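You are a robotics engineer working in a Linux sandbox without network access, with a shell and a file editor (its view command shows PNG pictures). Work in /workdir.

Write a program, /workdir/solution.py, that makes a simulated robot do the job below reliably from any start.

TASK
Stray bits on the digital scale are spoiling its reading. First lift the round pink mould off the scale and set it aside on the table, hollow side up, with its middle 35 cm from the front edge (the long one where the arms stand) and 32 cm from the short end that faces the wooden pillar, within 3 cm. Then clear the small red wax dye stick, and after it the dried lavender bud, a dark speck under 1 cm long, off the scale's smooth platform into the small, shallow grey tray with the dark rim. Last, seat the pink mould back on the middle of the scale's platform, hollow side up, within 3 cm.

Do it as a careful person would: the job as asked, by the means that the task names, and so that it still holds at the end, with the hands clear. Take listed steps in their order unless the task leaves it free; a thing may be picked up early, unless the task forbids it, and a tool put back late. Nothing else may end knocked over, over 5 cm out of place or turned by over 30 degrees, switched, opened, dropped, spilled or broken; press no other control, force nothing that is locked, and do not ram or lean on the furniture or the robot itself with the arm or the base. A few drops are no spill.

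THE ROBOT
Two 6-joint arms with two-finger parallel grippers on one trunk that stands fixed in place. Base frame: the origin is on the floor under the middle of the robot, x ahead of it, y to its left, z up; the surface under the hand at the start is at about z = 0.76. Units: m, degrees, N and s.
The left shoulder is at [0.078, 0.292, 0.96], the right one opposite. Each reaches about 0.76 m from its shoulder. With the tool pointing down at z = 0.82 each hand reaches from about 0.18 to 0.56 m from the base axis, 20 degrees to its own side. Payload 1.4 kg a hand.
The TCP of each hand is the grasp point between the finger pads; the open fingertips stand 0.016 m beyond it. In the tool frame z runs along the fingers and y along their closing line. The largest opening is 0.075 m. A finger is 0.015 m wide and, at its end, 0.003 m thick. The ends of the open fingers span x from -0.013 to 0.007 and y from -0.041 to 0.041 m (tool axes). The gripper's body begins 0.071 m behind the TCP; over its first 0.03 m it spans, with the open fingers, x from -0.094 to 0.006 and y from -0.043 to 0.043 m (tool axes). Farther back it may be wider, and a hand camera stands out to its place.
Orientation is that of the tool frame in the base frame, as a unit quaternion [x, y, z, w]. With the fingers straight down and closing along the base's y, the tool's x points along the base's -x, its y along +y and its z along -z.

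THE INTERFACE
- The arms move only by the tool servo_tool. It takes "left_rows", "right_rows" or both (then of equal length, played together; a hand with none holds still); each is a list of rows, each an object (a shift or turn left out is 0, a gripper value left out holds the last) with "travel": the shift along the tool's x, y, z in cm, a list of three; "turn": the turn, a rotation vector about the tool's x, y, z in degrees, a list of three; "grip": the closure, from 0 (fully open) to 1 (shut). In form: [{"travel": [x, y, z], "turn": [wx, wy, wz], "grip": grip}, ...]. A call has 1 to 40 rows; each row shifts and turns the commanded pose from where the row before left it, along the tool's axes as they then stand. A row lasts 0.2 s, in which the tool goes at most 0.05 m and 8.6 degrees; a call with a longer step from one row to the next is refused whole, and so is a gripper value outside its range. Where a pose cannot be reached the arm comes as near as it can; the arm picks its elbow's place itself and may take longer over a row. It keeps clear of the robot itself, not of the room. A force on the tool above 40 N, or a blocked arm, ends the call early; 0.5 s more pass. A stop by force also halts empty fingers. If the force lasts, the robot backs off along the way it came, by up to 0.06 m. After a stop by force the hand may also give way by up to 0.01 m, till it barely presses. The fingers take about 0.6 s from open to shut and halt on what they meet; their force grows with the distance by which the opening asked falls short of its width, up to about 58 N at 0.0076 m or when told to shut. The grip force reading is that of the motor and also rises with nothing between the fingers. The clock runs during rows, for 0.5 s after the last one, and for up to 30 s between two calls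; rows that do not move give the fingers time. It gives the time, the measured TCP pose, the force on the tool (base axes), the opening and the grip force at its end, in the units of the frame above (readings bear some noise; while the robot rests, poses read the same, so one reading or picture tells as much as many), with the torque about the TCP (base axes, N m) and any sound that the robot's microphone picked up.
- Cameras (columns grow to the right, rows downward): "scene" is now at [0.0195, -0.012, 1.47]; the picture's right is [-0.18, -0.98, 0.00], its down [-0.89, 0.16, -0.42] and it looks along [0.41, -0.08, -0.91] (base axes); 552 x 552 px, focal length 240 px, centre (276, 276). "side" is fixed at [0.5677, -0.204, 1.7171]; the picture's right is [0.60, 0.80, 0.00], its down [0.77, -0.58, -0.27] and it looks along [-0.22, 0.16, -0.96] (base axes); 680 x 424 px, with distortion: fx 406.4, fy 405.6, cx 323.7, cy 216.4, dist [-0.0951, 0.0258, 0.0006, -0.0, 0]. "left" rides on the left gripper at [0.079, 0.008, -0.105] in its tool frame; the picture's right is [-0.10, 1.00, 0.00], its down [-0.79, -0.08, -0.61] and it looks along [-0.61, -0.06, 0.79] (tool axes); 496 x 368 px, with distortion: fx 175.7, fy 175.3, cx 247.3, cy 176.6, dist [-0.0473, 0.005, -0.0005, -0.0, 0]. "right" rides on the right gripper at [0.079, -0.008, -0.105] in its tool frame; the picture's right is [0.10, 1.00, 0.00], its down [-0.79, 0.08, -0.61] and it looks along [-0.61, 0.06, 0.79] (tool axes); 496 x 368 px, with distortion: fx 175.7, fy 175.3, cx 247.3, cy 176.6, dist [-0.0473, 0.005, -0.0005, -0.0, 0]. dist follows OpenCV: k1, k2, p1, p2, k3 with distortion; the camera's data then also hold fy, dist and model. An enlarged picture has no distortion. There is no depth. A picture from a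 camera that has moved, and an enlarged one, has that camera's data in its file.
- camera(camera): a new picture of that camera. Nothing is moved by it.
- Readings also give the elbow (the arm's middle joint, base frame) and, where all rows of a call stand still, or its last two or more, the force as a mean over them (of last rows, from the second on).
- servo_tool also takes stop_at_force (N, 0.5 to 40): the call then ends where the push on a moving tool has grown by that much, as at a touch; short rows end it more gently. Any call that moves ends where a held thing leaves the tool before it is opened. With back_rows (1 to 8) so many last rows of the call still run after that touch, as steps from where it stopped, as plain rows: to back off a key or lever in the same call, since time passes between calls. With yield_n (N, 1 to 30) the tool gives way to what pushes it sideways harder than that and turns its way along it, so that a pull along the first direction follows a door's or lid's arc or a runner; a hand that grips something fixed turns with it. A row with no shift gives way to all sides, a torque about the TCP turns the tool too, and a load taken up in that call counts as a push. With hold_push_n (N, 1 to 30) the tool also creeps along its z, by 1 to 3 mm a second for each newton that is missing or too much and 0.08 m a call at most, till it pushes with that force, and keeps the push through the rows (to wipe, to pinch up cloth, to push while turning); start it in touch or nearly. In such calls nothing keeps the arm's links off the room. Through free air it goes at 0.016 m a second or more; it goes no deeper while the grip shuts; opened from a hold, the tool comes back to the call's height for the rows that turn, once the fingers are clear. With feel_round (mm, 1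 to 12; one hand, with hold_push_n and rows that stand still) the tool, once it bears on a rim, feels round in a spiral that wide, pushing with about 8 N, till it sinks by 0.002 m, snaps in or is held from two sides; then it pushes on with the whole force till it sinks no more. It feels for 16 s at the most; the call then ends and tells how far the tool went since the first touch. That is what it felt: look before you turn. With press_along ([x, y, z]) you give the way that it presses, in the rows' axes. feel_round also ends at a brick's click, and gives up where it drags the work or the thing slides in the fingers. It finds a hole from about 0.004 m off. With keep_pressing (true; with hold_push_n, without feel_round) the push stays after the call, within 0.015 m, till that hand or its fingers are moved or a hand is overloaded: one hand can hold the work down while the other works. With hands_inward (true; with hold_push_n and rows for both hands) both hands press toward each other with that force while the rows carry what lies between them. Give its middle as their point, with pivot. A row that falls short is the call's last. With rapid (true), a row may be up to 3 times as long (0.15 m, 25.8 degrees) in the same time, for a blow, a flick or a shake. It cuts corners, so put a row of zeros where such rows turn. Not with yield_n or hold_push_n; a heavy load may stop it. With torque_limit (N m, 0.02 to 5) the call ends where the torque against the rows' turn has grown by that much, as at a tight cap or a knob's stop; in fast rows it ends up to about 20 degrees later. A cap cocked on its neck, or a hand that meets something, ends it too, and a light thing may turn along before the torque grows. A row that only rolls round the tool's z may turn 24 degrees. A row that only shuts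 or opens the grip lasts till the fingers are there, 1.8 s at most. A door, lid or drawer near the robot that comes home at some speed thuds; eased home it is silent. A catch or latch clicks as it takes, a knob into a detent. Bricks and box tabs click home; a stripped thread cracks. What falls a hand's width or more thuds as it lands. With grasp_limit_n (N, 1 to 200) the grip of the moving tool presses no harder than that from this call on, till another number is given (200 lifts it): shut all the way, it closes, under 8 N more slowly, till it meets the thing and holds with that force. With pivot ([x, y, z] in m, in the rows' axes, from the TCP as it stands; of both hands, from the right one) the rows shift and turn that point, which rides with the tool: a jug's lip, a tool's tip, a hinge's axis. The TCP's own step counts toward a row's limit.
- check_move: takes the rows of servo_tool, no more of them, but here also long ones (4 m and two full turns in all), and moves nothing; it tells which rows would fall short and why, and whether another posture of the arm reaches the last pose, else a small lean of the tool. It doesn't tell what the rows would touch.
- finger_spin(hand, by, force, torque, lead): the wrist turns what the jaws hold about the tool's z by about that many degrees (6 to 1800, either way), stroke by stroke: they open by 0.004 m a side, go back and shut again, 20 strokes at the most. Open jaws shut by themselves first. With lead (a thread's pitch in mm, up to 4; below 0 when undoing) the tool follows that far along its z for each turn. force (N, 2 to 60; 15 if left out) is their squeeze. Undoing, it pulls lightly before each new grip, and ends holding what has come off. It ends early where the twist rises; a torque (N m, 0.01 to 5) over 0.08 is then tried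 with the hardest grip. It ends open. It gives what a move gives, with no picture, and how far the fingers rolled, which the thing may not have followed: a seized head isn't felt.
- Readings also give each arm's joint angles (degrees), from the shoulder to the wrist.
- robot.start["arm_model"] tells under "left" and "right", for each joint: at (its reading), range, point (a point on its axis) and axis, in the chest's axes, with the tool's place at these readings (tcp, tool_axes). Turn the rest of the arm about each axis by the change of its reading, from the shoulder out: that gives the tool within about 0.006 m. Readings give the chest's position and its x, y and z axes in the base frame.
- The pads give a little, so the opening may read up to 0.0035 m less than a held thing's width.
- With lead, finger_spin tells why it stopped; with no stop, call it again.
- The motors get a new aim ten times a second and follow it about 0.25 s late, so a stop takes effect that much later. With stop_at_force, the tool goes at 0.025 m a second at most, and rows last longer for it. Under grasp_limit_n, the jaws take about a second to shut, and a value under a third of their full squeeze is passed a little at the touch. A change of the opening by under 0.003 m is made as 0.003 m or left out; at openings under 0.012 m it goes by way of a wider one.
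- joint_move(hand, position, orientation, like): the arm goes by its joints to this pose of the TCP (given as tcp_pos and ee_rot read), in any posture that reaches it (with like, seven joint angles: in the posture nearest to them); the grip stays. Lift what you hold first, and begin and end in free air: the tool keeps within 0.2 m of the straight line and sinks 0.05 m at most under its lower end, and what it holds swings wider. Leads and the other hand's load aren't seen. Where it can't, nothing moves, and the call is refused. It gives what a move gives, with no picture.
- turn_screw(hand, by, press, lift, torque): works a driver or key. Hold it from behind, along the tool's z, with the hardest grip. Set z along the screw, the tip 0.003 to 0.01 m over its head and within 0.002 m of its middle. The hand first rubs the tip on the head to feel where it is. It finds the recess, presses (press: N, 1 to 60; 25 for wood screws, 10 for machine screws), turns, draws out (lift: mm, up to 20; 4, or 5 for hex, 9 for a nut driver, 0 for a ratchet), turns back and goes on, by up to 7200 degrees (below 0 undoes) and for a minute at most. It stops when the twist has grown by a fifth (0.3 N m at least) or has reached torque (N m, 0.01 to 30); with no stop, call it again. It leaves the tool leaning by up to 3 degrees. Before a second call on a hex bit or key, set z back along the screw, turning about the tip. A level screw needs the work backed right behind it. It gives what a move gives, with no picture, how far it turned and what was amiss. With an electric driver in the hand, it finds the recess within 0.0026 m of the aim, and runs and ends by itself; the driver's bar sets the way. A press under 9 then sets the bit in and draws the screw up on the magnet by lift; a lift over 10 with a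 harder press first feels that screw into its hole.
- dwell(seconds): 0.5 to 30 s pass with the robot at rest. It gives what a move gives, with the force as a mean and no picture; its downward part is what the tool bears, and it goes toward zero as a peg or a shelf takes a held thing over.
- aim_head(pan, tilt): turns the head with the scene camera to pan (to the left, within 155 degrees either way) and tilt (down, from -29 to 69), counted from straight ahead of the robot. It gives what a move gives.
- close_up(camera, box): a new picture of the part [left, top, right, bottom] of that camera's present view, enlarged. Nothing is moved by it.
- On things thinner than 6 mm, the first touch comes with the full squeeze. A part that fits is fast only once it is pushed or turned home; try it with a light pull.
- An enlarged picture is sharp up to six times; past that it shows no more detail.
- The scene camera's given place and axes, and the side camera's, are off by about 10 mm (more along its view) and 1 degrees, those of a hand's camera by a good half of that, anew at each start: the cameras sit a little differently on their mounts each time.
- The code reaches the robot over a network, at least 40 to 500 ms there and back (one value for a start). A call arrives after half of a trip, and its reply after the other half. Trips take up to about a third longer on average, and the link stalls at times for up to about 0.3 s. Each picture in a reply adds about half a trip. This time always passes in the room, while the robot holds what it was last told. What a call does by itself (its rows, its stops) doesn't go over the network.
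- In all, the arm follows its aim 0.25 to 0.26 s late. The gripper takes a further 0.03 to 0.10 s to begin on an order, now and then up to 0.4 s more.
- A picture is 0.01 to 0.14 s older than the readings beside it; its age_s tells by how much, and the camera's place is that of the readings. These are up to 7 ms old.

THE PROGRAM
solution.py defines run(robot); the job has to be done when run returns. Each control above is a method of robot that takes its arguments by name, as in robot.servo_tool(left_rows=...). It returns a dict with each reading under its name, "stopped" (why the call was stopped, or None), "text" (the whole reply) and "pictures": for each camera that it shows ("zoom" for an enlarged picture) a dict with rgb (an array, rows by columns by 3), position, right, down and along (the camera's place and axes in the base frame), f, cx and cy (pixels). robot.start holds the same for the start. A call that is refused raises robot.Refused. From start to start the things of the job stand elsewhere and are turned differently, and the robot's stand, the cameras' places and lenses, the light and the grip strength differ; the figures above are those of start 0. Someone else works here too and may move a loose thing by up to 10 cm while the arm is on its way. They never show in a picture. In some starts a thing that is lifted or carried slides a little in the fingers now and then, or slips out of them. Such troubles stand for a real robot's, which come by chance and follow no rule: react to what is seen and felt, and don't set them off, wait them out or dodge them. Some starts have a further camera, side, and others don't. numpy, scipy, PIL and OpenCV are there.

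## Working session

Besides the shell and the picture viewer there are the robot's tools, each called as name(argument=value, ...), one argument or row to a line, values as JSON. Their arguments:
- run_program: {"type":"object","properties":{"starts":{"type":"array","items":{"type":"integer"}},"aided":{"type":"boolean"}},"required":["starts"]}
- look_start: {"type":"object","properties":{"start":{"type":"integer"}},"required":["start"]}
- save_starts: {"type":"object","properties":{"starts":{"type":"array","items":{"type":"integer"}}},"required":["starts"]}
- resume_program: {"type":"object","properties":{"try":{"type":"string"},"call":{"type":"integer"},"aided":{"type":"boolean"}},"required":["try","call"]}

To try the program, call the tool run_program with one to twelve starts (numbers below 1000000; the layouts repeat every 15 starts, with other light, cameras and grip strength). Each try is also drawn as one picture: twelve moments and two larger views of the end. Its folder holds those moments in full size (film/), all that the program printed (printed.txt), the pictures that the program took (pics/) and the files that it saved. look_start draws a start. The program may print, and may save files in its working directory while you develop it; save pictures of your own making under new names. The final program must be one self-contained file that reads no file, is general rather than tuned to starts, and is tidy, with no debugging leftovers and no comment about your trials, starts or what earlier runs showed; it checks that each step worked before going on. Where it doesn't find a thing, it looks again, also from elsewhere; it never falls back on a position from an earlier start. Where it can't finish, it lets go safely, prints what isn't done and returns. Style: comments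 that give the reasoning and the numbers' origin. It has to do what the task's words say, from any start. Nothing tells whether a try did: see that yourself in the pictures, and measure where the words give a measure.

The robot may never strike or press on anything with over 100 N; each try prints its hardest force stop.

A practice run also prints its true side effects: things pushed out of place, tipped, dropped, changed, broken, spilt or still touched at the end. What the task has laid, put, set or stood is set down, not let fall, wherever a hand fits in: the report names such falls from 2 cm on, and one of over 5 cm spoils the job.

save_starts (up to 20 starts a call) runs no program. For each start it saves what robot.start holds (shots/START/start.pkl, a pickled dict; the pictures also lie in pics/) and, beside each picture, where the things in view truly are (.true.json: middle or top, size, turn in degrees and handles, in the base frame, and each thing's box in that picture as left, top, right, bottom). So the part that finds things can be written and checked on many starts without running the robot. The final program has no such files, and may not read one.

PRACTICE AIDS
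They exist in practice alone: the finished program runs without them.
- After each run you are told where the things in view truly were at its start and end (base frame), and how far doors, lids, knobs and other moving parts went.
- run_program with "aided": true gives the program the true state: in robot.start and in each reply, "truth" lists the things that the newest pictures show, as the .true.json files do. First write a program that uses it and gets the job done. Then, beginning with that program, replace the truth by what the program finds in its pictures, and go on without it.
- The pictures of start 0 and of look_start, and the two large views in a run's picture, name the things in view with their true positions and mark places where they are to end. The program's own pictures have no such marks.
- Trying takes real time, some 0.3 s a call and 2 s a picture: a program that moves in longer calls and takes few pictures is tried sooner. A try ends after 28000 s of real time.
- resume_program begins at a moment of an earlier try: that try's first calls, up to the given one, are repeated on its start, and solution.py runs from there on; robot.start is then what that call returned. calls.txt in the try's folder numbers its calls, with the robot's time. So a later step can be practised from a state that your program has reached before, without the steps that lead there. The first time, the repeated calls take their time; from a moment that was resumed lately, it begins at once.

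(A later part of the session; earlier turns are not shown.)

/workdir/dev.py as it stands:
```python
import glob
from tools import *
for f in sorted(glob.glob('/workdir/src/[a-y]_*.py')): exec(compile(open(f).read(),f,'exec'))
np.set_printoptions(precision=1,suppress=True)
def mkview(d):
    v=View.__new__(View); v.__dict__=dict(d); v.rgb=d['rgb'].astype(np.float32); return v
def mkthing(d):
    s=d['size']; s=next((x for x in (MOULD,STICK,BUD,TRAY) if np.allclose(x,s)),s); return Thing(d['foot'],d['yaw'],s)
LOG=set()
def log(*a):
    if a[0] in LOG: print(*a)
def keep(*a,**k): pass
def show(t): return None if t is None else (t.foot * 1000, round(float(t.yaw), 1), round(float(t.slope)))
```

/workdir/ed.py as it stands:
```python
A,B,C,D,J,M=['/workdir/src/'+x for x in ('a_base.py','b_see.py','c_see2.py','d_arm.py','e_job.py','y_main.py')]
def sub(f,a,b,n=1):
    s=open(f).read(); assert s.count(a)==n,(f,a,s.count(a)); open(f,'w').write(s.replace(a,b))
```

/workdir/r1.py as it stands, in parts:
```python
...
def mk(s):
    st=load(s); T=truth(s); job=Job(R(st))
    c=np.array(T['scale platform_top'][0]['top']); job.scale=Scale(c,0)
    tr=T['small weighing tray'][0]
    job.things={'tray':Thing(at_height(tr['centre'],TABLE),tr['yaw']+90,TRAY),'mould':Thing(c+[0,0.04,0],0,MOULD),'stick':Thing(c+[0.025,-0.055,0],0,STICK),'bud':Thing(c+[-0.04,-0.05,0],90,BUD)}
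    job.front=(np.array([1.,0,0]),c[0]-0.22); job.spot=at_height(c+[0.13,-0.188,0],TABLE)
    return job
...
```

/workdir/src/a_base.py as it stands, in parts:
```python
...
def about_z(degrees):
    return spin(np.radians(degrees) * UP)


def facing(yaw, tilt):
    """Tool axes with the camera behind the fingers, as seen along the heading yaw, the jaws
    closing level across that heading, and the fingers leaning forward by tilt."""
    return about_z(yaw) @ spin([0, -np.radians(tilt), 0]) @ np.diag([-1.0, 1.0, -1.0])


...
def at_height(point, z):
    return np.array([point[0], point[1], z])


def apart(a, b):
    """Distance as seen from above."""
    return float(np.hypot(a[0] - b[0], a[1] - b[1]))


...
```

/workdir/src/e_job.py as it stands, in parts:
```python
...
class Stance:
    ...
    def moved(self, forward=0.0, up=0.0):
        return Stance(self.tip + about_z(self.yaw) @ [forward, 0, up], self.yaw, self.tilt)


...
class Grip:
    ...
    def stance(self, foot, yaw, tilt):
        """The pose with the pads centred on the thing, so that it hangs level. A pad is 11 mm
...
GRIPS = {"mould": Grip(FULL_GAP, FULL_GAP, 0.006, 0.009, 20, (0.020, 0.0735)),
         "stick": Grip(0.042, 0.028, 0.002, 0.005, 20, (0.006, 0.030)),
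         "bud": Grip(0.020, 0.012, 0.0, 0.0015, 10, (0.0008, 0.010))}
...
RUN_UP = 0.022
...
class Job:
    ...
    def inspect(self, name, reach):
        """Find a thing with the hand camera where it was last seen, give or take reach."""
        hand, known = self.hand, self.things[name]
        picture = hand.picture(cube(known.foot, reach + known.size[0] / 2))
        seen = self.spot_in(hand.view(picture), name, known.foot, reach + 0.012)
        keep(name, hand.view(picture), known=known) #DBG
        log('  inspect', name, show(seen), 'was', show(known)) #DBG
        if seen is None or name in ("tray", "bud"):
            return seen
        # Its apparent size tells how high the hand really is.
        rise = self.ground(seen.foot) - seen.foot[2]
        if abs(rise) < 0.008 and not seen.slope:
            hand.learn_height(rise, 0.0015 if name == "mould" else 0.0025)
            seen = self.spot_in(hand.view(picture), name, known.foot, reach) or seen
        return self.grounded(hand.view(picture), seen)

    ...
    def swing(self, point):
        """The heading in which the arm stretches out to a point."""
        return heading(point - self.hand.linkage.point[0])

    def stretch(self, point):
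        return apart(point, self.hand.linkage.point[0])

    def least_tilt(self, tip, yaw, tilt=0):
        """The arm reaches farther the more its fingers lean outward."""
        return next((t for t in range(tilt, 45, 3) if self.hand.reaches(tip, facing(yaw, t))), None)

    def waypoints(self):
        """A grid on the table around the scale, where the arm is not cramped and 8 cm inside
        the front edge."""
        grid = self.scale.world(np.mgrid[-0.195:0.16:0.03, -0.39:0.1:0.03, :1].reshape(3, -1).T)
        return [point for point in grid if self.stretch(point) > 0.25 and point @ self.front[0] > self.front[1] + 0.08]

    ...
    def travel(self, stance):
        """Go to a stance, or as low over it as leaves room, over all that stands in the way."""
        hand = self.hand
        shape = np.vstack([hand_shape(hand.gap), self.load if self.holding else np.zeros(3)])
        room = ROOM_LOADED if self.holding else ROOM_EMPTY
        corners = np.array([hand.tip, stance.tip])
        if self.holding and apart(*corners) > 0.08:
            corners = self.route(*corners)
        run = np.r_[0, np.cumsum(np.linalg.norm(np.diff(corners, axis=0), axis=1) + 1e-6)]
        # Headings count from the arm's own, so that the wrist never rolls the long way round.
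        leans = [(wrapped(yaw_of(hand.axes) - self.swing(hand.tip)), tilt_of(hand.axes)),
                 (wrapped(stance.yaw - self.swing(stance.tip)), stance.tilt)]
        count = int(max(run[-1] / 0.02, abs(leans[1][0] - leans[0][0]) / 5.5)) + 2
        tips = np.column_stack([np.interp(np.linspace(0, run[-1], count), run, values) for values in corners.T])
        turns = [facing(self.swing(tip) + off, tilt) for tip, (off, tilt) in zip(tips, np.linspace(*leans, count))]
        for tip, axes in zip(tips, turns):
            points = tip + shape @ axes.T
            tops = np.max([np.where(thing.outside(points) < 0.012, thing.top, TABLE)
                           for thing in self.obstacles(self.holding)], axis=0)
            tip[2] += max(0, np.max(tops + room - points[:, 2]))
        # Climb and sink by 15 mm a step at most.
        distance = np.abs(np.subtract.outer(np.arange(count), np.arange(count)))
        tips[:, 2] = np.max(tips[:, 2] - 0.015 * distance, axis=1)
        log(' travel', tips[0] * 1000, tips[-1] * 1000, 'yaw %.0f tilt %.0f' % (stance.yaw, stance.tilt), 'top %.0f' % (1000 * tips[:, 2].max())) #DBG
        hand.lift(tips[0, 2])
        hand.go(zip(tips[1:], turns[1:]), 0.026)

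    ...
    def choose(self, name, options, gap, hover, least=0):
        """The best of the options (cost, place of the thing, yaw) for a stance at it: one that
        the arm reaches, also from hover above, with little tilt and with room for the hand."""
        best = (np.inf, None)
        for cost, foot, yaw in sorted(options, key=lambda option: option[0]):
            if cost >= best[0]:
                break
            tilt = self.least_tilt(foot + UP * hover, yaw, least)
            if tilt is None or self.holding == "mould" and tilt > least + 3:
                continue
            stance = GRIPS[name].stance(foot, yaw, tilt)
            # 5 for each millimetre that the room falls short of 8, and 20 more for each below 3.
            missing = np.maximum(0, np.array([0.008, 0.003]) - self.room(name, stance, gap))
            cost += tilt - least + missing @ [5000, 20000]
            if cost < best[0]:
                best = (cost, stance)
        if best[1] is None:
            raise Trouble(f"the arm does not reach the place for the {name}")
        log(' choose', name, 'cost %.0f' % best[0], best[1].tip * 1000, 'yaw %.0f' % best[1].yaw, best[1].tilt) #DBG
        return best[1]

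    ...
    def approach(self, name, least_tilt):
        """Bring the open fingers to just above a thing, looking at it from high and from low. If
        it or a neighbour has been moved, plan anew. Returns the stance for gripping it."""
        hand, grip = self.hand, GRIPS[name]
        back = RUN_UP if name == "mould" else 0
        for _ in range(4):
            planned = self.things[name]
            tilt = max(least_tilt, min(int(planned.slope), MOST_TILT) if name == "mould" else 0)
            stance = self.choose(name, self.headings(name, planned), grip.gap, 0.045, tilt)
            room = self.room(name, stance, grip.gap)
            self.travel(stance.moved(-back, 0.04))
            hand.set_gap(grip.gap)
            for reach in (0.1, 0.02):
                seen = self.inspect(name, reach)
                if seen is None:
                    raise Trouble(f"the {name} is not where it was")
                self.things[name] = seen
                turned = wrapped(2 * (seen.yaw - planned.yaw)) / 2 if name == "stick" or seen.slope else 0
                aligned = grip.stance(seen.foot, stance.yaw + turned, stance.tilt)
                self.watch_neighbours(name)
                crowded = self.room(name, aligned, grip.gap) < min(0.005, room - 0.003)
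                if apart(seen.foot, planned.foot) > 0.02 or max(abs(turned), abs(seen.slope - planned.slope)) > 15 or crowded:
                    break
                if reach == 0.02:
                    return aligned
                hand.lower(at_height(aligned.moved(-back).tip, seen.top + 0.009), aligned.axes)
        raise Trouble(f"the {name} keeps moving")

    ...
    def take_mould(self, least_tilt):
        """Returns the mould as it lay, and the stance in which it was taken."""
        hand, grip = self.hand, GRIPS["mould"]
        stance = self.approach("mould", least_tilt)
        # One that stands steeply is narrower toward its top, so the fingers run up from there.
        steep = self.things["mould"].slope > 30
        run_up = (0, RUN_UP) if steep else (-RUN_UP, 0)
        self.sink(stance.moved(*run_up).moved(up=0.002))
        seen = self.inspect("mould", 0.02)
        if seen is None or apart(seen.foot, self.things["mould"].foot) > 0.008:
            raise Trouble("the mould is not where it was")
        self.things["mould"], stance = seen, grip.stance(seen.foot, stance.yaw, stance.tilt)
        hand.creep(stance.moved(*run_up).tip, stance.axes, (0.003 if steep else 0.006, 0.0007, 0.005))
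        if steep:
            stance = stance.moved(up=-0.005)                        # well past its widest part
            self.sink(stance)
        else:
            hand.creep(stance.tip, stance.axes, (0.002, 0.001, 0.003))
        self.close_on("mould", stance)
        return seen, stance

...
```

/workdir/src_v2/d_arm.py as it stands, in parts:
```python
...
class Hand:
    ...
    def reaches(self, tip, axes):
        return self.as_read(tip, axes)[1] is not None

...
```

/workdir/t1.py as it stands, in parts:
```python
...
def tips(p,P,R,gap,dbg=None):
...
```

```bash
cd /workdir && grep -n "landed" runs/016_start0/log.txt | head -3; n=$(grep -n "landed" runs/016_start0/log.txt | head -1 | cut -d: -f1); sed -n "$((n-22)),$((n))p" runs/016_start0/log.txt | cut -c1-170
```

```text
512:TROUBLE a finger has landed on something
539:TROUBLE a finger has landed on something
565:TROUBLE a finger has landed on something
  inspect mould (array([ 272.3, -112. ,  758.6]), 0.0) was (array([ 270.8, -107. ,  760. ]), 0.0)
  learn [0.  0.  1.4] [0. 0. 0.] -> error [18.8 -4.7  3.8] [-2.8 -5.   2.1]
   t681 n14 tip [ 223.3 -353.1  878.8] yaw -7 tilt 6.8 roll -0.3 lag [ -18.  -133.6   14.8] el 137 Fz 0.6 gap 74.9 0.1  right hand out of reach, approached as far as the 
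   t683 n2 tip [ 222.7 -352.6  877.6] yaw -7 tilt 6.7 roll -0.3 lag [-0.6  0.4 13.8] el 137 Fz 1.8 gap 74.9 0.0  right hand out of reach, approached as far as the arm can
   t684 n3 tip [ 218.7 -351.1  902.3] yaw -7 tilt 6.3 roll -0.2 lag [-3.7  1.4 -3.9] el 133 Fz -2.3 gap 74.9 0.1 
  inspect mould (array([ 271.2, -113.3,  760.1]), 0.0) was (array([ 272.1, -112.7,  760. ]), 0.0)
  learn [-0.  -0.  -0.1] [0. 0. 0.] -> error [18.5 -4.6  3.6] [-2.8 -5.   2.1]
   t689 n14 tip [ 236.1 -202.8  890.8] yaw 8 tilt 11.4 roll 4.1 lag [-6. -1. -2.] el 135 Fz -0.8 gap 74.9 0.1 
   t691 n5 tip [ 246.6 -153.2  878.8] yaw 18 tilt 16.1 roll 4.0 lag [-3.  -0.  -0.5] el 134 Fz -0.8 gap 74.9 0.1 
   t693 n3 tip [ 252.8 -135.2  867.6] yaw 25 tilt 19.1 roll 3.0 lag [0.9 2.7 2.4] el 135 Fz 1.6 gap 74.9 0.1 
   t694 n2 tip [ 251.8 -131.6  853.1] yaw 30 tilt 20.8 roll 1.7 lag [0.5 2.8 2.4] el 139 Fz 1.8 gap 74.9 0.1 
   t695 n2 tip [ 253.  -132.8  836.7] yaw 34 tilt 21.8 roll 0.7 lag [1.4 0.8 0.8] el 142 Fz 1.5 gap 74.9 0.0 
   t697 n2 tip [ 252.5 -132.1  823. ] yaw 36 tilt 22.4 roll 0.1 lag [1.4 0.  1.9] el 144 Fz 3.0 gap 74.9 0.2 
   t698 n2 tip [ 252.9 -130.7  807.5] yaw 38 tilt 22.7 roll -0.1 lag [1.8 0.4 1.6] el 146 Fz 2.4 gap 74.9 0.1 
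   t700 n2 tip [ 252.  -131.2  792.8] yaw 40 tilt 23.2 roll -0.2 lag [ 1.3 -0.2  1.9] el 149 Fz 3.9 gap 74.9 0.0 
   t701 n2 tip [ 252.2 -129.7  779.6] yaw 41 tilt 23.2 roll -0.1 lag [1.3 1.  1.2] el 150 Fz 0.9 gap 74.9 0.1 
   t702 n1 tip [ 252.  -130.2  779.2] yaw 41 tilt 23.2 roll -0.1 lag [1.  1.1 6.7] el 150 Fz 0.9 gap 74.9 0.0  right hand out of reach, approached as far as the arm can: 
   t703 n1 tip [ 251.9 -130.2  779.2] yaw 41 tilt 23.2 roll -0.1 lag [-0.1  0.   5.6] el 150 Fz 1.7 gap 74.9 0.0  right hand out of reach, approached as far as the arm ca
   t704 n1 tip [ 251.9 -130.2  779.1] yaw 41 tilt 23.2 roll -0.1 lag [0.  0.  5.5] el 150 Fz 2.3 gap 74.9 0.1  right hand out of reach, approached as far as the arm can: 
   t706 n1 tip [ 251.7 -130.2  779.3] yaw 41 tilt 23.2 roll -0.1 lag [-0.2  0.   5.8] el 150 Fz 1.3 gap 74.9 0.0  right hand out of reach, approached as far as the arm ca
   t707 n1 tip [ 251.6 -130.2  779.3] yaw 41 tilt 23.1 roll -0.2 lag [-0.  -0.   5.7] el 150 Fz 1.8 gap 74.9 0.1  right hand out of reach, approached as far as the arm ca
   t708 n3 tip [ 248.7 -132.6  803.4] yaw 41 tilt 22.6 roll -0.1 lag [-2.8 -2.2 -4.1] el 148 Fz -2.5 gap 74.9 0.0 
TROUBLE a finger has landed on something
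```

```bash
cd /workdir && python - <<'E'
from ed import *
sub(J,'''                if apart(seen.foot, planned.foot) > 0.02 or max(abs(turned), abs(seen.slope - planned.slope)) > 15 or crowded:
''','''                tipped = abs(min(seen.slope, 45) - min(planned.slope, 45)) > 15
                if apart(seen.foot, planned.foot) > 0.02 or abs(turned) > 15 or tipped or crowded:
''')
sub(J,'''apart(seen.foot, self.things["mould"].foot) > 0.008:''','''apart(seen.foot, self.things["mould"].foot) > (0.015 if steep else 0.008):''')
sub(J,'''        if abs(rise) < 0.008 and not seen.slope:
''','''        if abs(rise) < (0.015 if name == "mould" else 0.008) and not seen.slope:
''')
sub(J,'''    def stretch(self, point):
        return apart(point, self.hand.linkage.point[0])
''','''    def stretch(self, point):
        return apart(point, self.hand.linkage.point[0])

    def cramp(self, tip, axes):
        """How much too near the shoulder a pose is. The wrist lies 24 cm behind the tip, and the
        elbow folds no farther than to bring it within 20 cm."""
        return 0.2 - self.stretch(tip - 0.24 * axes[:, 2])
''')
sub(J,'''        """A grid on the table around the scale, where the arm is not cramped and 8 cm inside
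        the front edge."""
''','''        """A grid on the table around the scale, clear of the shoulder and 8 cm inside the front edge."""
''')
sub(J,'self.stretch(point) > 0.25 and point @','self.stretch(point) > 0.28 and point @')
sub(J,'''        for tip, axes in zip(tips, turns):
            points''','''        for tip, axes in zip(tips[1:-1], turns[1:-1]):
            tip += about_z(self.swing(tip))[:, 0] * max(0, self.cramp(tip, axes))
        for tip, axes in zip(tips, turns):
            points''')
sub(J,'''            stance = GRIPS[name].stance(foot, yaw, tilt)
''','''            stance = GRIPS[name].stance(foot, yaw, tilt)
            if not self.hand.reaches(stance.moved(-RUN_UP * (name == "mould")).tip, stance.axes):
                continue
''')
E
cat > r3.py <<'E'
from r1 import *
job=mk(0); L=job.hand.linkage; print(L.point[0],L.low,L.high)
for z in (0.766,0.79,0.83,0.9):
  for tilt in (-27,0,15,30):
    ok=[r for r in np.arange(0.1,0.75,0.01) if job.hand.reaches(at_height(L.point[0]+r*np.array([0.8,0.6,0]),z),facing(37,tilt))]
    print(z,tilt,'%.2f %.2f'%(ok[0],ok[-1]),'formula %.2f'%(0.2+0.24*np.sin(np.radians(tilt))))
E
python r3.py; grep -h "out of reach" runs/01[246]*/log.txt | cut -c1-120 | awk 'NR%4==1' | head -20; grep -m1 "out of reach" runs/016_start0/log.txt
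```

```text
[ 0.1 -0.3  0.9] [-143.  -83.   36.  -83.    7. -113.] [168. 113. 170.  83. 173. 113.]
0.766 -27 0.10 0.34 formula 0.09
0.766 0 0.10 0.47 formula 0.20
0.766 15 0.13 0.54 formula 0.26
0.766 30 0.20 0.60 formula 0.32
0.79 -27 0.10 0.32 formula 0.09
0.79 0 0.10 0.46 formula 0.20
0.79 15 0.10 0.53 formula 0.26
0.79 30 0.18 0.60 formula 0.32
0.83 -27 0.10 0.30 formula 0.09
0.83 0 0.10 0.46 formula 0.20
0.83 15 0.10 0.52 formula 0.26
0.83 30 0.10 0.59 formula 0.32
0.9 -27 0.10 0.22 formula 0.09
0.9 0 0.10 0.42 formula 0.20
0.9 15 0.10 0.50 formula 0.26
0.9 30 0.10 0.57 formula 0.32
   t304 n19 tip [ 218.  -326.3  876.2] yaw 4 tilt 5.5 roll -1.1 lag [ -36.  -181.3   64.1] el 137 Fz 1.3 gap 74.9 0.1  r
   t678 n19 tip [ 223.2 -353.5  878.3] yaw -7 tilt 6.8 roll -0.3 lag [ -32.6 -201.7   67.1] el 137 Fz 0.6 gap 74.9 0.1  
   t703 n1 tip [ 251.9 -130.2  779.2] yaw 41 tilt 23.2 roll -0.1 lag [-0.1  0.   5.6] el 150 Fz 1.7 gap 74.9 0.0  right 
   t713 n18 tip [ 244.8 -178.5  852.5] yaw 35 tilt 19.6 roll -0.1 lag [ 34.7 239.  -70.5] el 144 Fz 1.3 gap 74.9 0.0  ri
   t737 n1 tip [ 252.8 -124.8  781.3] yaw 42 tilt 24.1 roll 0.0 lag [0.  0.  6.6] el 150 Fz 1.5 gap 74.9 0.0  right hand
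   t766 n1 tip [ 253.5 -124.4  781.5] yaw 43 tilt 24.3 roll 0.1 lag [-3.5  2.4 10.6] el 150 Fz 2.1 gap 74.9 0.0  right h
   t771 n1 tip [ 253.3 -124.6  781.3] yaw 43 tilt 24.2 roll 0.0 lag [0.  0.  6.7] el 150 Fz 2.3 gap 74.9 0.1  right hand
   t800 n1 tip [ 253.5 -125.5  781.5] yaw 43 tilt 24.0 roll -0.0 lag [ 0.  -0.1  6.8] el 150 Fz 2.0 gap 74.9 0.1  right 
   t829 n2 tip [ 252.5 -125.5  781.8] yaw 43 tilt 24.3 roll -0.0 lag [-2.1  0.3  5.9] el 150 Fz 2.0 gap 74.9 0.0  right 
   t834 n1 tip [ 252.2 -125.7  781.6] yaw 43 tilt 24.2 roll 0.0 lag [-0.1 -0.1  6.7] el 150 Fz 1.5 gap 74.9 0.0  right h
   t864 n1 tip [ 253.  -125.8  781.3] yaw 42 tilt 23.7 roll 0.1 lag [-0.2  0.1  6.7] el 149 Fz 2.0 gap 74.9 0.0  right h
   t868 n1 tip [ 253.1 -125.8  781. ] yaw 42 tilt 23.7 roll 0.1 lag [0.1 0.1 6.4] el 149 Fz 2.5 gap 74.9 0.1  right hand
   t453 n1 tip [299.7  39.8 786.9] yaw 1 tilt 27.0 roll 0.0 lag [3.8 1.2 6.4] el 101 Fz 2.4 gap 75.1 0.1  right hand out
   t304 n19 tip [ 218.  -326.3  876.2] yaw 4 tilt 5.5 roll -1.1 lag [ -36.  -181.3   64.1] el 137 Fz 1.3 gap 74.9 0.1  right hand out of reach, approached as far as the arm can: row 8 (row 8: the arm would meet the robot's body; short by 0.014 m and 5.0 degrees)
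```

```bash
cd /workdir && ls && wc -l src/*.py && cat src/a_base.py
```

```text
MS.pkl
V.pkl
build.py
dbg.py
dev.py
drop.py
ed.py
f1.py
f2.pkl
f2.py
f3.py
items.pkl
kin.py
lg.sh
lib0.py
pics
r1.py
r2.py
r3.py
runs
shots
sm.py
solution.py
src
src_v1
src_v2
start0
t1.py
t2.py
t3.py
t4.py
t5.py
t6.py
t7.py
tools.py
u1.py
u2.py
u3.py
u3b.py
u4.py
u5.py
u6.py
u7.py
u8.py
u9.py
v
w1.py
w2.py
w3.py
x1.py
x2.py
  207 src/a_base.py
  293 src/b_see.py
  176 src/c_see2.py
  320 src/d_arm.py
  655 src/e_job.py
   25 src/y_main.py
 1676 total
"""Clear a digital scale: mould aside, wax stick and lavender bud into the tray, mould back.

The scale is the measuring standard. Its edges, fitted in a picture, give that camera's true
pose, which corrects the scene camera and calibrates the right arm, whose readings are several
millimetres and degrees off. Each thing is found again with the hand camera just before it is
touched, heights are felt, and after each step a new look at the table decides what comes next.

Lengths are in metres and headings in degrees. Sizes of things are measured from pictures.
"""
from dataclasses import dataclass, replace

import cv2
import numpy as np
from scipy import ndimage
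from scipy.optimize import least_squares
from scipy.sparse.csgraph import dijkstra
from scipy.spatial.transform import Rotation

# From the task.
TABLE = 0.76
FROM_FRONT, FROM_END = 0.35, 0.32
FULL_GAP = 0.075

# The things: length, width and height.
SCALE_HEIGHT = 0.041
PLATFORM = TABLE + SCALE_HEIGHT
PLATFORM_HALF = np.array([0.0717, 0.095])
PANEL_LENGTH = 0.037                        # the sloping part with the buttons, at the scale's -y end
MOULD = np.array([0.073, 0.073, 0.022])
MOULD_WALL = 0.015                          # from the flower-shaped hollow to the outside
STICK = np.array([0.060, 0.020, 0.013])
BUD = np.array([0.009, 0.0035, 0.003])
TRAY = np.array([0.098, 0.066, 0.012])
TRAY_INSIDE = np.array([0.088, 0.056])
TRAY_FLOOR = TABLE + 0.003
LEVELS = (PLATFORM, TRAY_FLOOR, TABLE)      # where things can lie

# The point that all moves refer to, in the tool frame: midway between the fingertips' corners on
# the camera's side. The hand camera sees these corners, and they are lowest when the tool leans.
TIP = np.array([0.006, 0.0, 0.016])
UP = np.array([0.0, 0.0, 1.0])


class Trouble(Exception):
    """A step did not work out; a new look decides how to go on."""


# ---------------------------------------------------------------------------- geometry

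def spin(vector):
    """The rotation matrix of a rotation vector in radians."""
    return cv2.Rodrigues(np.array(vector, float))[0]


def spin_of(matrix):
    return Rotation.from_matrix(matrix).as_rotvec()


def about_z(degrees):
    return spin(np.radians(degrees) * UP)


def facing(yaw, tilt):
    """Tool axes with the camera behind the fingers, as seen along the heading yaw, the jaws
    closing level across that heading, and the fingers leaning forward by tilt."""
    return about_z(yaw) @ spin([0, -np.radians(tilt), 0]) @ np.diag([-1.0, 1.0, -1.0])


def heading(vector):
    return np.degrees(np.arctan2(vector[1], vector[0]))


def yaw_of(axes):
    return heading(np.cross(axes[:, 1], UP))


def tilt_of(axes):
    return np.degrees(np.arcsin(-axes[2, 0]))


def wrapped(degrees):
    return (degrees + 180) % 360 - 180


def at_height(point, z):
    return np.array([point[0], point[1], z])


def apart(a, b):
    """Distance as seen from above."""
    return float(np.hypot(a[0] - b[0], a[1] - b[1]))


def rounded_shape(size):
    """Points whose convex hull is the mould or the stick, rounded edges included."""
    arc = np.radians([0, 30, 60, 90])
    if size is MOULD:
        rings = [(radius - edge * (1 - np.cos(a)), z + way * edge * (np.sin(a) - 1)) for a in arc
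                 for radius, z, way, edge in ((0.0366, MOULD[2], 1, 0.003), (0.0351, 0, -1, 0.004))]
        return np.array([[radius * np.cos(a), radius * np.sin(a), z] for radius, z in rings
                         for a in np.radians(np.arange(0, 360, 5))])
    edge = 0.0041
    corner = size / 2 - edge + edge * np.array(
        [[np.cos(a) * np.cos(b), np.sin(a) * np.cos(b), np.sin(b)] for a in arc for b in arc])
    return np.vstack([corner * [i, j, k] for i in (-1, 1) for j in (-1, 1) for k in (-1, 1)]) + UP * size[2] / 2


@dataclass
class Thing:
    """The middle of a thing's underside, its heading and its size. One that has fallen askew
    is then tipped about its middle, by slope degrees, down toward the heading downhill."""
    foot: np.ndarray
    yaw: float
    size: np.ndarray
    slope: float = 0.0
    downhill: float = 0.0

    def world(self, local):
        half = UP * self.size[2] / 2
        tipping = spin(about_z(self.downhill)[:, 1] * np.radians(self.slope))
        return self.foot + half + (np.asarray(local) - half) @ (tipping @ about_z(self.yaw)).T

    def local(self, points):
        return (np.asarray(points) - self.foot) @ about_z(self.yaw)

    def outside(self, points):
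        """How far points lie outside its outline as seen from above; negative inside."""
        local = self.local(points)[..., :2]
        if self.size is MOULD:
            return np.linalg.norm(local, axis=-1) - MOULD[0] / 2
        over = np.abs(local) - self.size[:2] / 2
        return np.linalg.norm(np.maximum(over, 0), axis=-1) + np.minimum(over.max(axis=-1), 0)

    @property
    def top(self):
        return self.foot[2] + self.size[2] + self.overhang

    @property
    def bottom(self):
        return self.foot[2] - self.overhang

    @property
    def overhang(self):
        """How much farther it reaches up and down than it would if it lay level."""
        if not self.slope:
            return 0.0
        return self.foot[2] - self.world(rounded_shape(self.size))[:, 2].min()


class Scale(Thing):
    """The whole scale, panel included. The panel lies toward its own -y."""

    def __init__(self, middle, yaw):
        self.middle = at_height(middle, PLATFORM)
        foot = self.middle + about_z(yaw) @ [0, -PANEL_LENGTH / 2, -SCALE_HEIGHT]
        super().__init__(foot, yaw, np.r_[2 * PLATFORM_HALF + [0, PANEL_LENGTH], SCALE_HEIGHT])
        self.panel = Thing(self.world([0, -PLATFORM_HALF[1], 0]), yaw, self.size - [0, 2 * PLATFORM_HALF[1], 0])

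    def off_platform(self, points):
        """How far points lie beyond the platform's nearest edge; negative on it."""
        local = (np.asarray(points) - self.middle) @ about_z(self.yaw)
        return (np.abs(local[..., :2]) - PLATFORM_HALF).max(axis=-1)


class View:
    """An undistorted picture, with its camera's pose corrected by world = turn @ given + shift."""

    def __init__(self, picture, turn=np.eye(3), shift=np.zeros(3)):
        self.rgb = cv2.GaussianBlur(picture["rgb"].astype(np.float32), (0, 0), 0.7)
        self.position = turn @ picture["position"] + shift
        self.axes = turn @ np.array([picture["right"], picture["down"], picture["along"]]).T
        self.f = picture["f"]
        self.centre = np.array([picture["cx"], picture["cy"]]) - 0.5   # OpenCV counts pixel middles
        self.size = np.array(self.rgb.shape[1::-1])

    def project(self, points):
        seen = (np.asarray(points) - self.position) @ self.axes
        return self.centre + self.f * seen[..., :2] / np.maximum(seen[..., 2:], 1e-3)

    def ray(self, pixels):
        flat = (np.asarray(pixels) - self.centre) / self.f
        return flat @ self.axes[:, :2].T + self.axes[:, 2]

    def hit(self, pixels, z):
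        """Where the pixels' rays meet the level plane at height z."""
        ray = self.ray(pixels)
        return self.position + ray * (z - self.position[2]) / np.minimum(ray[..., 2:], -1e-3)

    def pixels_per_metre(self, point):
        return self.f / max((point - self.position) @ self.axes[:, 2], 0.02)

    def shows(self, pixels, margin=3):
        return np.all((pixels > margin) & (pixels < self.size - 1 - margin), axis=-1)

    def colours(self, pixels):
        pixels = pixels.astype(np.float32)
        return cv2.remap(self.rgb, pixels[..., 0], pixels[..., 1], cv2.INTER_LINEAR,
                         borderMode=cv2.BORDER_REPLICATE)

    def plan(self, middle, reach, step):
        """The level plane through middle, redrawn as seen from above: its points, their
        colours, and which of them the picture shows. Rows go along y and columns along x."""
        steps = np.arange(-reach, reach + step / 2, step)
        points = middle + np.dstack([*np.meshgrid(steps, steps), np.zeros((len(steps),) * 2)])
        pixels = self.project(points)
        return points, self.colours(pixels), self.shows(pixels)
```

```bash
cd /workdir && cat src/d_arm.py
```

```text
# ---------------------------------------------------------------------------- the arm

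class Linkage:
    """The right arm's six joints, in degrees, as robot.start describes them."""

    def __init__(self, start):
        model = start["arm_model"]["right"]
        chest, axes = np.array(start["chest position"]), np.array(start["chest axes"])
        self.live = [i for i, (low, high) in enumerate(model["range"]) if high > low]
        self.home = np.array(model["at"])[self.live]
        self.axis = np.array(model["axis"])[self.live] @ axes
        self.point = np.array(model["point"])[self.live] @ axes + chest
        self.tool = (np.array(model["tool_axes"]) @ axes).T
        self.tip = np.array(model["tcp"]) @ axes + chest + self.tool @ TIP
        # Room for corrections at each joint's ends, and more where the elbow gets straight.
        self.low, self.high = (np.array(model["range"])[self.live] + [5, -5]).T
        self.low[2] = 36

    def place(self, joints):
        """The tip, the tool's axes, and their shift and turn for a radian of each joint."""
        turn, shift, hinges = np.eye(3), np.zeros(3), []
        for axis, point, angle in zip(self.axis, self.point, np.radians(joints - self.home)):
            axis, point = turn @ axis, turn @ point + shift
            step = spin(axis * angle)
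            turn, shift = step @ turn, point + step @ (shift - point)
            hinges.append((axis, point))
        tip = turn @ self.tip + shift
        axis, point = np.array(hinges).transpose(1, 0, 2)
        return tip, turn @ self.tool, np.vstack([np.cross(axis, tip - point).T, axis.T])

    def solve(self, tip, axes):
        """The joints for a pose, elbow up, or None if it is out of comfortable reach."""
        swing = heading(tip - self.point[0])
        joints = np.array([swing, 40, 70, 60, 90, wrapped(swing - yaw_of(axes))])
        at_ends = 0
        for _ in range(25):
            here, now, rates = self.place(joints)
            miss = np.r_[tip - here, spin_of(axes @ now.T)]
            if np.abs(miss).max() < 2e-4:
                return joints
            step = np.degrees(np.linalg.solve(rates.T @ rates + 1e-6 * np.eye(6), rates.T @ miss))
            wanted = joints + step * min(1, 25 / np.abs(step).max())
            joints = np.clip(wanted, self.low, self.high)
            at_ends += np.any(joints != wanted)
            if at_ends > 3:
                break
        return None


class Calibration:
    """How far the true tip and tool axes lie from the read ones, as a shift and a turn that
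    depend on the posture: a Gaussian process over all that has been measured so far.

    Nearly all of the error acts like fixed offsets of the joints (up to a few degrees, most in
    the wrist) and of the arm's foot. A small rest changes smoothly with the posture."""

    SPREAD = np.r_[np.radians([1.5, 1.5, 1.5, 3, 3, 3]), [0.012] * 3, np.radians([0.7] * 3)]
    REST = np.r_[[0.002] * 3, np.radians([0.5] * 3)]
    REST_RANGE = 30.0                                               # degrees of joint travel

    def __init__(self, linkage):
        self.linkage, self.measured, self.weights = linkage, [], None

    def causes(self, joints):
        _, axes, rates = self.linkage.place(joints)
        none = np.zeros((3, 3))
        return np.hstack([rates, np.block([[np.eye(3), none], [none, axes]])]) * self.SPREAD

    def covariances(self, joints):
        causes = self.causes(joints)
        return np.hstack([
            (causes @ others.T + np.diag(self.REST ** 2)
             * np.exp(-0.5 * np.sum((joints - posture) ** 2) / self.REST_RANGE ** 2)) @ rows.T
            for posture, others, rows, _ in self.measured])

    def add(self, joints, rows, error):
        """Note that rows @ (true error - error) has been measured as zero with unit variance."""
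        self.measured.append((joints, self.causes(joints), rows, rows @ error))
        gram = np.vstack([rows @ self.covariances(posture) for posture, _, rows, _ in self.measured])
        values = np.hstack([values for *_, values in self.measured])
        self.weights = np.linalg.solve(gram + np.eye(len(gram)), values)

    def error(self, joints):
        return self.covariances(joints) @ self.weights if self.measured else np.zeros(6)


def rows_between(start, end, pace):
    """servo_tool rows along a straight line, at most pace and 6 degrees each."""
    (tip, axes), (to, final) = start, end
    turn = spin_of(axes.T @ final)
    count = int(np.ceil(max(np.linalg.norm(to - tip) / pace, np.degrees(np.linalg.norm(turn)) / 6, 1)))
    rows = []
    for _ in range(count):
        following = axes @ spin(turn / count)
        travel = axes.T @ ((to - tip) / count - (following - axes) @ TIP)
        rows.append({"travel": (100 * travel).tolist(), "turn": np.degrees(turn / count).tolist()})
        axes = following
    return rows


def read_pose(reply, side):
    axes = Rotation.from_quat(reply[side + "_ee_rot"]).as_matrix()
    return np.array(reply[side + "_tcp_pos"]) + axes @ TIP, axes


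def enlarge(robot, camera, pixels, size):
    """A close-up that holds the pixels, in the picture's own shape and at most sixfold."""
    low, high = np.clip([pixels.min(axis=0), pixels.max(axis=0)], 0, size)
    span = size * np.clip(np.max((high - low) / size), 1 / 6, 1)
    corner = np.clip((low + high - span) / 2, 0, size - span)
    box = np.r_[corner, corner + span].astype(int).tolist()
    return robot.close_up(camera=camera, box=box)["pictures"]["zoom"]


def cube(middle, reach):
    """The corners of a level square, at the height of middle and 3 cm above it."""
    return middle + np.array([[x, y, z] for x in (-reach, reach) for y in (-reach, reach) for z in (0, 0.03)])


class Hand:
    """The right hand. tip and axes are where it truly is, as far as the calibration knows.

    Joint friction leaves it some 3 mm to the side of its aim and up to 10 mm above or below,
    so fine moves are made as nudges from the present aim, by what the readings still lack."""

    def __init__(self, robot):
        self.robot = robot
        self.linkage = Linkage(robot.start)
        self.calibration = Calibration(self.linkage)
        self.take(robot.start)
        self.aim = self.read
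        # The camera in the tool's axes, counted from the tip.
        picture = robot.camera(camera="right")["pictures"]["right"]
        self.lens = View(picture, self.read[1].T, -self.read[1].T @ self.read[0])
        self.distortion = picture.get("dist", [0, 0])[:2]
        self.lens_offset = np.zeros(3)

    def take(self, reply):
        self.read = read_pose(reply, "right")
        self.joints = np.array(reply["right_joint angles"])[self.linkage.live]
        self.gap, self.force = reply["right_finger_gap"], reply["right_finger_force"]
        self.reply = reply #DBG
        self.update()

    def update(self):
        self.error = self.calibration.error(self.joints)
        self.tip, self.axes = self.read[0] + self.error[:3], spin(self.error[3:]) @ self.read[1]

    def learn(self, shift, turn, rows):
        """Take a measurement: the hand is really shifted and turned by so much from where it
        was thought to be. rows weigh the six components by their certainty."""
        error = np.r_[self.error[:3] + shift, spin_of(spin(turn) @ spin(self.error[3:]))]
        self.calibration.add(self.joints, rows, error)
        self.update()
        log('  learn', shift * 1000, np.degrees(turn), '-> error', self.error[:3] * 1000, np.degrees(self.error[3:])) #DBG

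    def learn_height(self, rise, doubt):
        self.learn(UP * rise, np.zeros(3), np.array([[0, 0, 1 / doubt, 0, 0, 0]]))

    def as_read(self, tip, axes):
        """What the readings will be with the hand truly at this pose, and the joints there."""
        error, joints = self.error, None
        for _ in range(2):
            joints = self.linkage.solve(tip - error[:3], spin(-error[3:]) @ axes)
            if joints is not None:
                error = self.calibration.error(joints)
        return (tip - error[:3], spin(-error[3:]) @ axes), joints

    def reaches(self, tip, axes):
        return self.as_read(tip, axes)[1] is not None

    def play(self, rows, **options):
        for first in range(0, len(rows), 40):
            reply = self.robot.servo_tool(right_rows=rows[first:first + 40], **options)
            self.take(reply)
            logmove(self, len(rows)) #DBG
            if reply["stopped"]:
                self.aim = self.read                                # the other rows were not played
                raise Trouble(f"a move ended early: {reply['stopped']}")
        if "out of reach" in reply["text"]:
            self.aim = self.read                                    # the robot goes on from where it got to

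    def go(self, poses, pace):
        """Move along straight lines through true poses."""
        rows = []
        for pose in poses:
            following = self.as_read(*pose)[0]
            rows += rows_between(self.aim, following, pace)
            self.aim = following
        self.play(rows + [{}])

    def nudge(self, shift, turn=(0, 0, 0)):
        start, self.aim = self.aim, (self.aim[0] + shift, spin(turn) @ self.aim[1])
        self.play(rows_between(start, self.aim, 0.01))

    def creep(self, tip, axes, within):
        """Get to a pose in short steps, to within so much forward, sideways and in height. A
        step that friction swallows is made longer the next time."""
        frame = about_z(yaw_of(axes))
        gain = np.ones(3)
        for _ in range(20):
            miss, turn = (tip - self.tip) @ frame, spin_of(axes @ self.axes.T)
            off = np.abs(miss) > within
            if not off.any():
                return
            before = self.tip
            step = np.clip(miss * np.where(off, gain, 0.3), -0.006, 0.006)
            self.nudge(frame @ step, 0.3 * turn * (np.linalg.norm(turn) > 0.02))
            gain = np.where(off & ((self.tip - before) @ frame * step < 0.2 * step ** 2), 1.5, 0.9)
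        if np.any(np.abs((tip - self.tip) @ frame) > 2 * np.array(within)):
            raise Trouble("the hand does not get into place")

    def lift(self, height):
        """Rise straight up until the tip is at the given height."""
        for _ in range(6):
            if self.tip[2] > height - 0.004:
                return
            self.nudge(UP * (height - self.tip[2] + 0.003))

    def lower(self, tip, axes, beyond=0.0, lean=0.0):
        """Come down on the point in ever shorter steps, steering sideways by the readings. With
        beyond, go on past it by that much at most until something bears the hand, which then
        stops following; of the aim that it lacks, lean is kept. Returns whether it is borne.

        The joints give 0.3 N for a millimetre of lag, so such a touch presses with 2 or 3 N."""
        held_up = 0.0
        for _ in range(50):
            miss, height = tip - self.tip, self.tip[2]
            if miss[2] > beyond - 0.001:
                return False
            step = np.clip(-0.5 * miss[2], 0.003, 0.015)
            steer = 0.0 if held_up else 0.6
            self.nudge(steer * miss * [1, 1, 0] - UP * step, 0.5 * steer * spin_of(axes @ self.axes.T))
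            sunk = height - self.tip[2]
            held_up = held_up + step - sunk if sunk < 0.35 * step else 0.0
            # Friction alone can hold the hand up for 20 mm of aim after it has last risen, so
            # a touch well above the expected height takes more proof.
            if held_up > (0.007 if self.tip[2] < tip[2] + 0.007 else 0.028):
                self.nudge(UP * (held_up - lean))
                return True
        raise Trouble("the hand does not come down")

    def set_gap(self, gap):
        self.play([{"grip": float(np.clip(1 - gap / FULL_GAP, 0, 1))}])

    def squeeze(self, force):
        self.play([{"grip": 1.0}], grasp_limit_n=force)

    def picture(self, points=None):
        """A close-up from the hand camera, of the points or of its whole view."""
        pixels = np.array([[0, 0], self.lens.size])
        if points is not None:
            flat = (self.lens.project((points - self.tip) @ self.axes - self.lens_offset) - self.lens.centre) / self.lens.f
            flat = flat.clip(-2, 2)
            square = np.sum(flat ** 2, axis=1, keepdims=True)
            bent = flat * (1 + self.distortion[0] * square + self.distortion[1] * square ** 2)
            pixels = self.lens.centre + self.lens.f * bent
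        return enlarge(self.robot, "right", pixels, self.lens.size)

    def view(self, picture):
        turn = spin(self.error[3:])
        return View(picture, turn, self.tip + self.axes @ self.lens_offset - turn @ self.read[0])

    def find_own_tips(self):
        """Shift the camera so that it sees the open fingertips where they are. The two corners
        are 3.4 mm farther apart than the opening, which tells their distance from it."""
        view = self.view(self.picture(self.tip + np.array(
            [[x, y, 0] for x in (-0.035, 0.035) for y in (-0.062, 0.062)]) @ self.axes.T))
        # The fingers' faces are up to a third as bright as the table, depending on the light.
        for darkness in (0.45, 0.33, 0.22):
            pixels = find_fingertips(view, self.tip - self.axes @ TIP, self.axes, self.gap, darkness)
            if pixels is None:
                continue
            rays = view.ray(pixels) @ self.axes
            pair, span = np.c_[-rays[0], rays[1]], np.array([0, self.gap + 0.0034, 0])
            depths = np.linalg.lstsq(pair, span, rcond=None)[0]
            offset = (self.tip - view.position) @ self.axes - depths @ rays / 2
            log('tips', offset * 1000, (pair @ depths - span) * 1000, darkness) #DBG
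            if np.linalg.norm(pair @ depths - span) < 0.002 and np.linalg.norm(offset) < 0.025:
                self.lens_offset = self.lens_offset + offset
                return True
        return False

    def learn_from_scale(self, picture, scale):
        fit = refit_scale(self.view(picture), scale, self.tip, 8)
        log('scale fit', fit and fit.support, fit and np.sqrt(np.diag(fit.covariance)) * ([1000] * 3 + [57.3] * 3)) #DBG
        if fit is None:
            return False
        turn = about_z(scale.yaw) @ fit.axes.T
        shift = scale.middle + turn @ (self.tip - fit.middle) - self.tip
        if self.calibration.measured and (np.linalg.norm(shift) > 0.025 or np.linalg.norm(spin_of(turn)) > 0.09):
            return False                                            # too far from all else to be right
        play = np.diag(np.r_[[0.001] * 3, np.radians([0.25] * 3)] ** 2)   # backlash that is not read
        self.learn(shift, spin_of(turn), np.linalg.inv(np.linalg.cholesky(fit.covariance + play)))
        return True


def hand_shape(gap):
    """Points on the fingers, the gripper's body and its camera, in tool axes from the tip. The
    fingers widen forward and thicken outward from their ends."""
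    points = [[x, side * (gap / 2 + out), -back] for side in (-1, 1)
              for back, thick in ((0, 0.003), (0.008, 0.005), (0.016, 0.008), (0.035, 0.016), (0.06, 0.028))
              for out in (0, thick) for x in np.linspace(0, -0.011 - 0.9 * back, 3)]
    points += [[x, y, -0.087] for x in (0, -0.05, -0.1) for y in (-0.045, 0, 0.045)]
    points += [[0.073 + x, -0.008 + y, -0.121 + z] for x in (-0.02, 0.02) for y in (-0.02, 0.02) for z in (-0.02, 0.02)]
    return np.array(points)


def clearance(tip, axes, gap, things):
    """The least room between the hand at this pose and the things."""
    points = tip + hand_shape(gap) @ axes.T
    room = [0.05]
    for thing in things:
        beside = thing.outside(points)
        if thing.size is TRAY:                                      # only its rim is in the way
            beside = np.maximum(beside, -beside - (TRAY[0] - TRAY_INSIDE[0]) / 2)
        room.append(np.maximum(beside, points[:, 2] - thing.top).min())
    return min(room)
```

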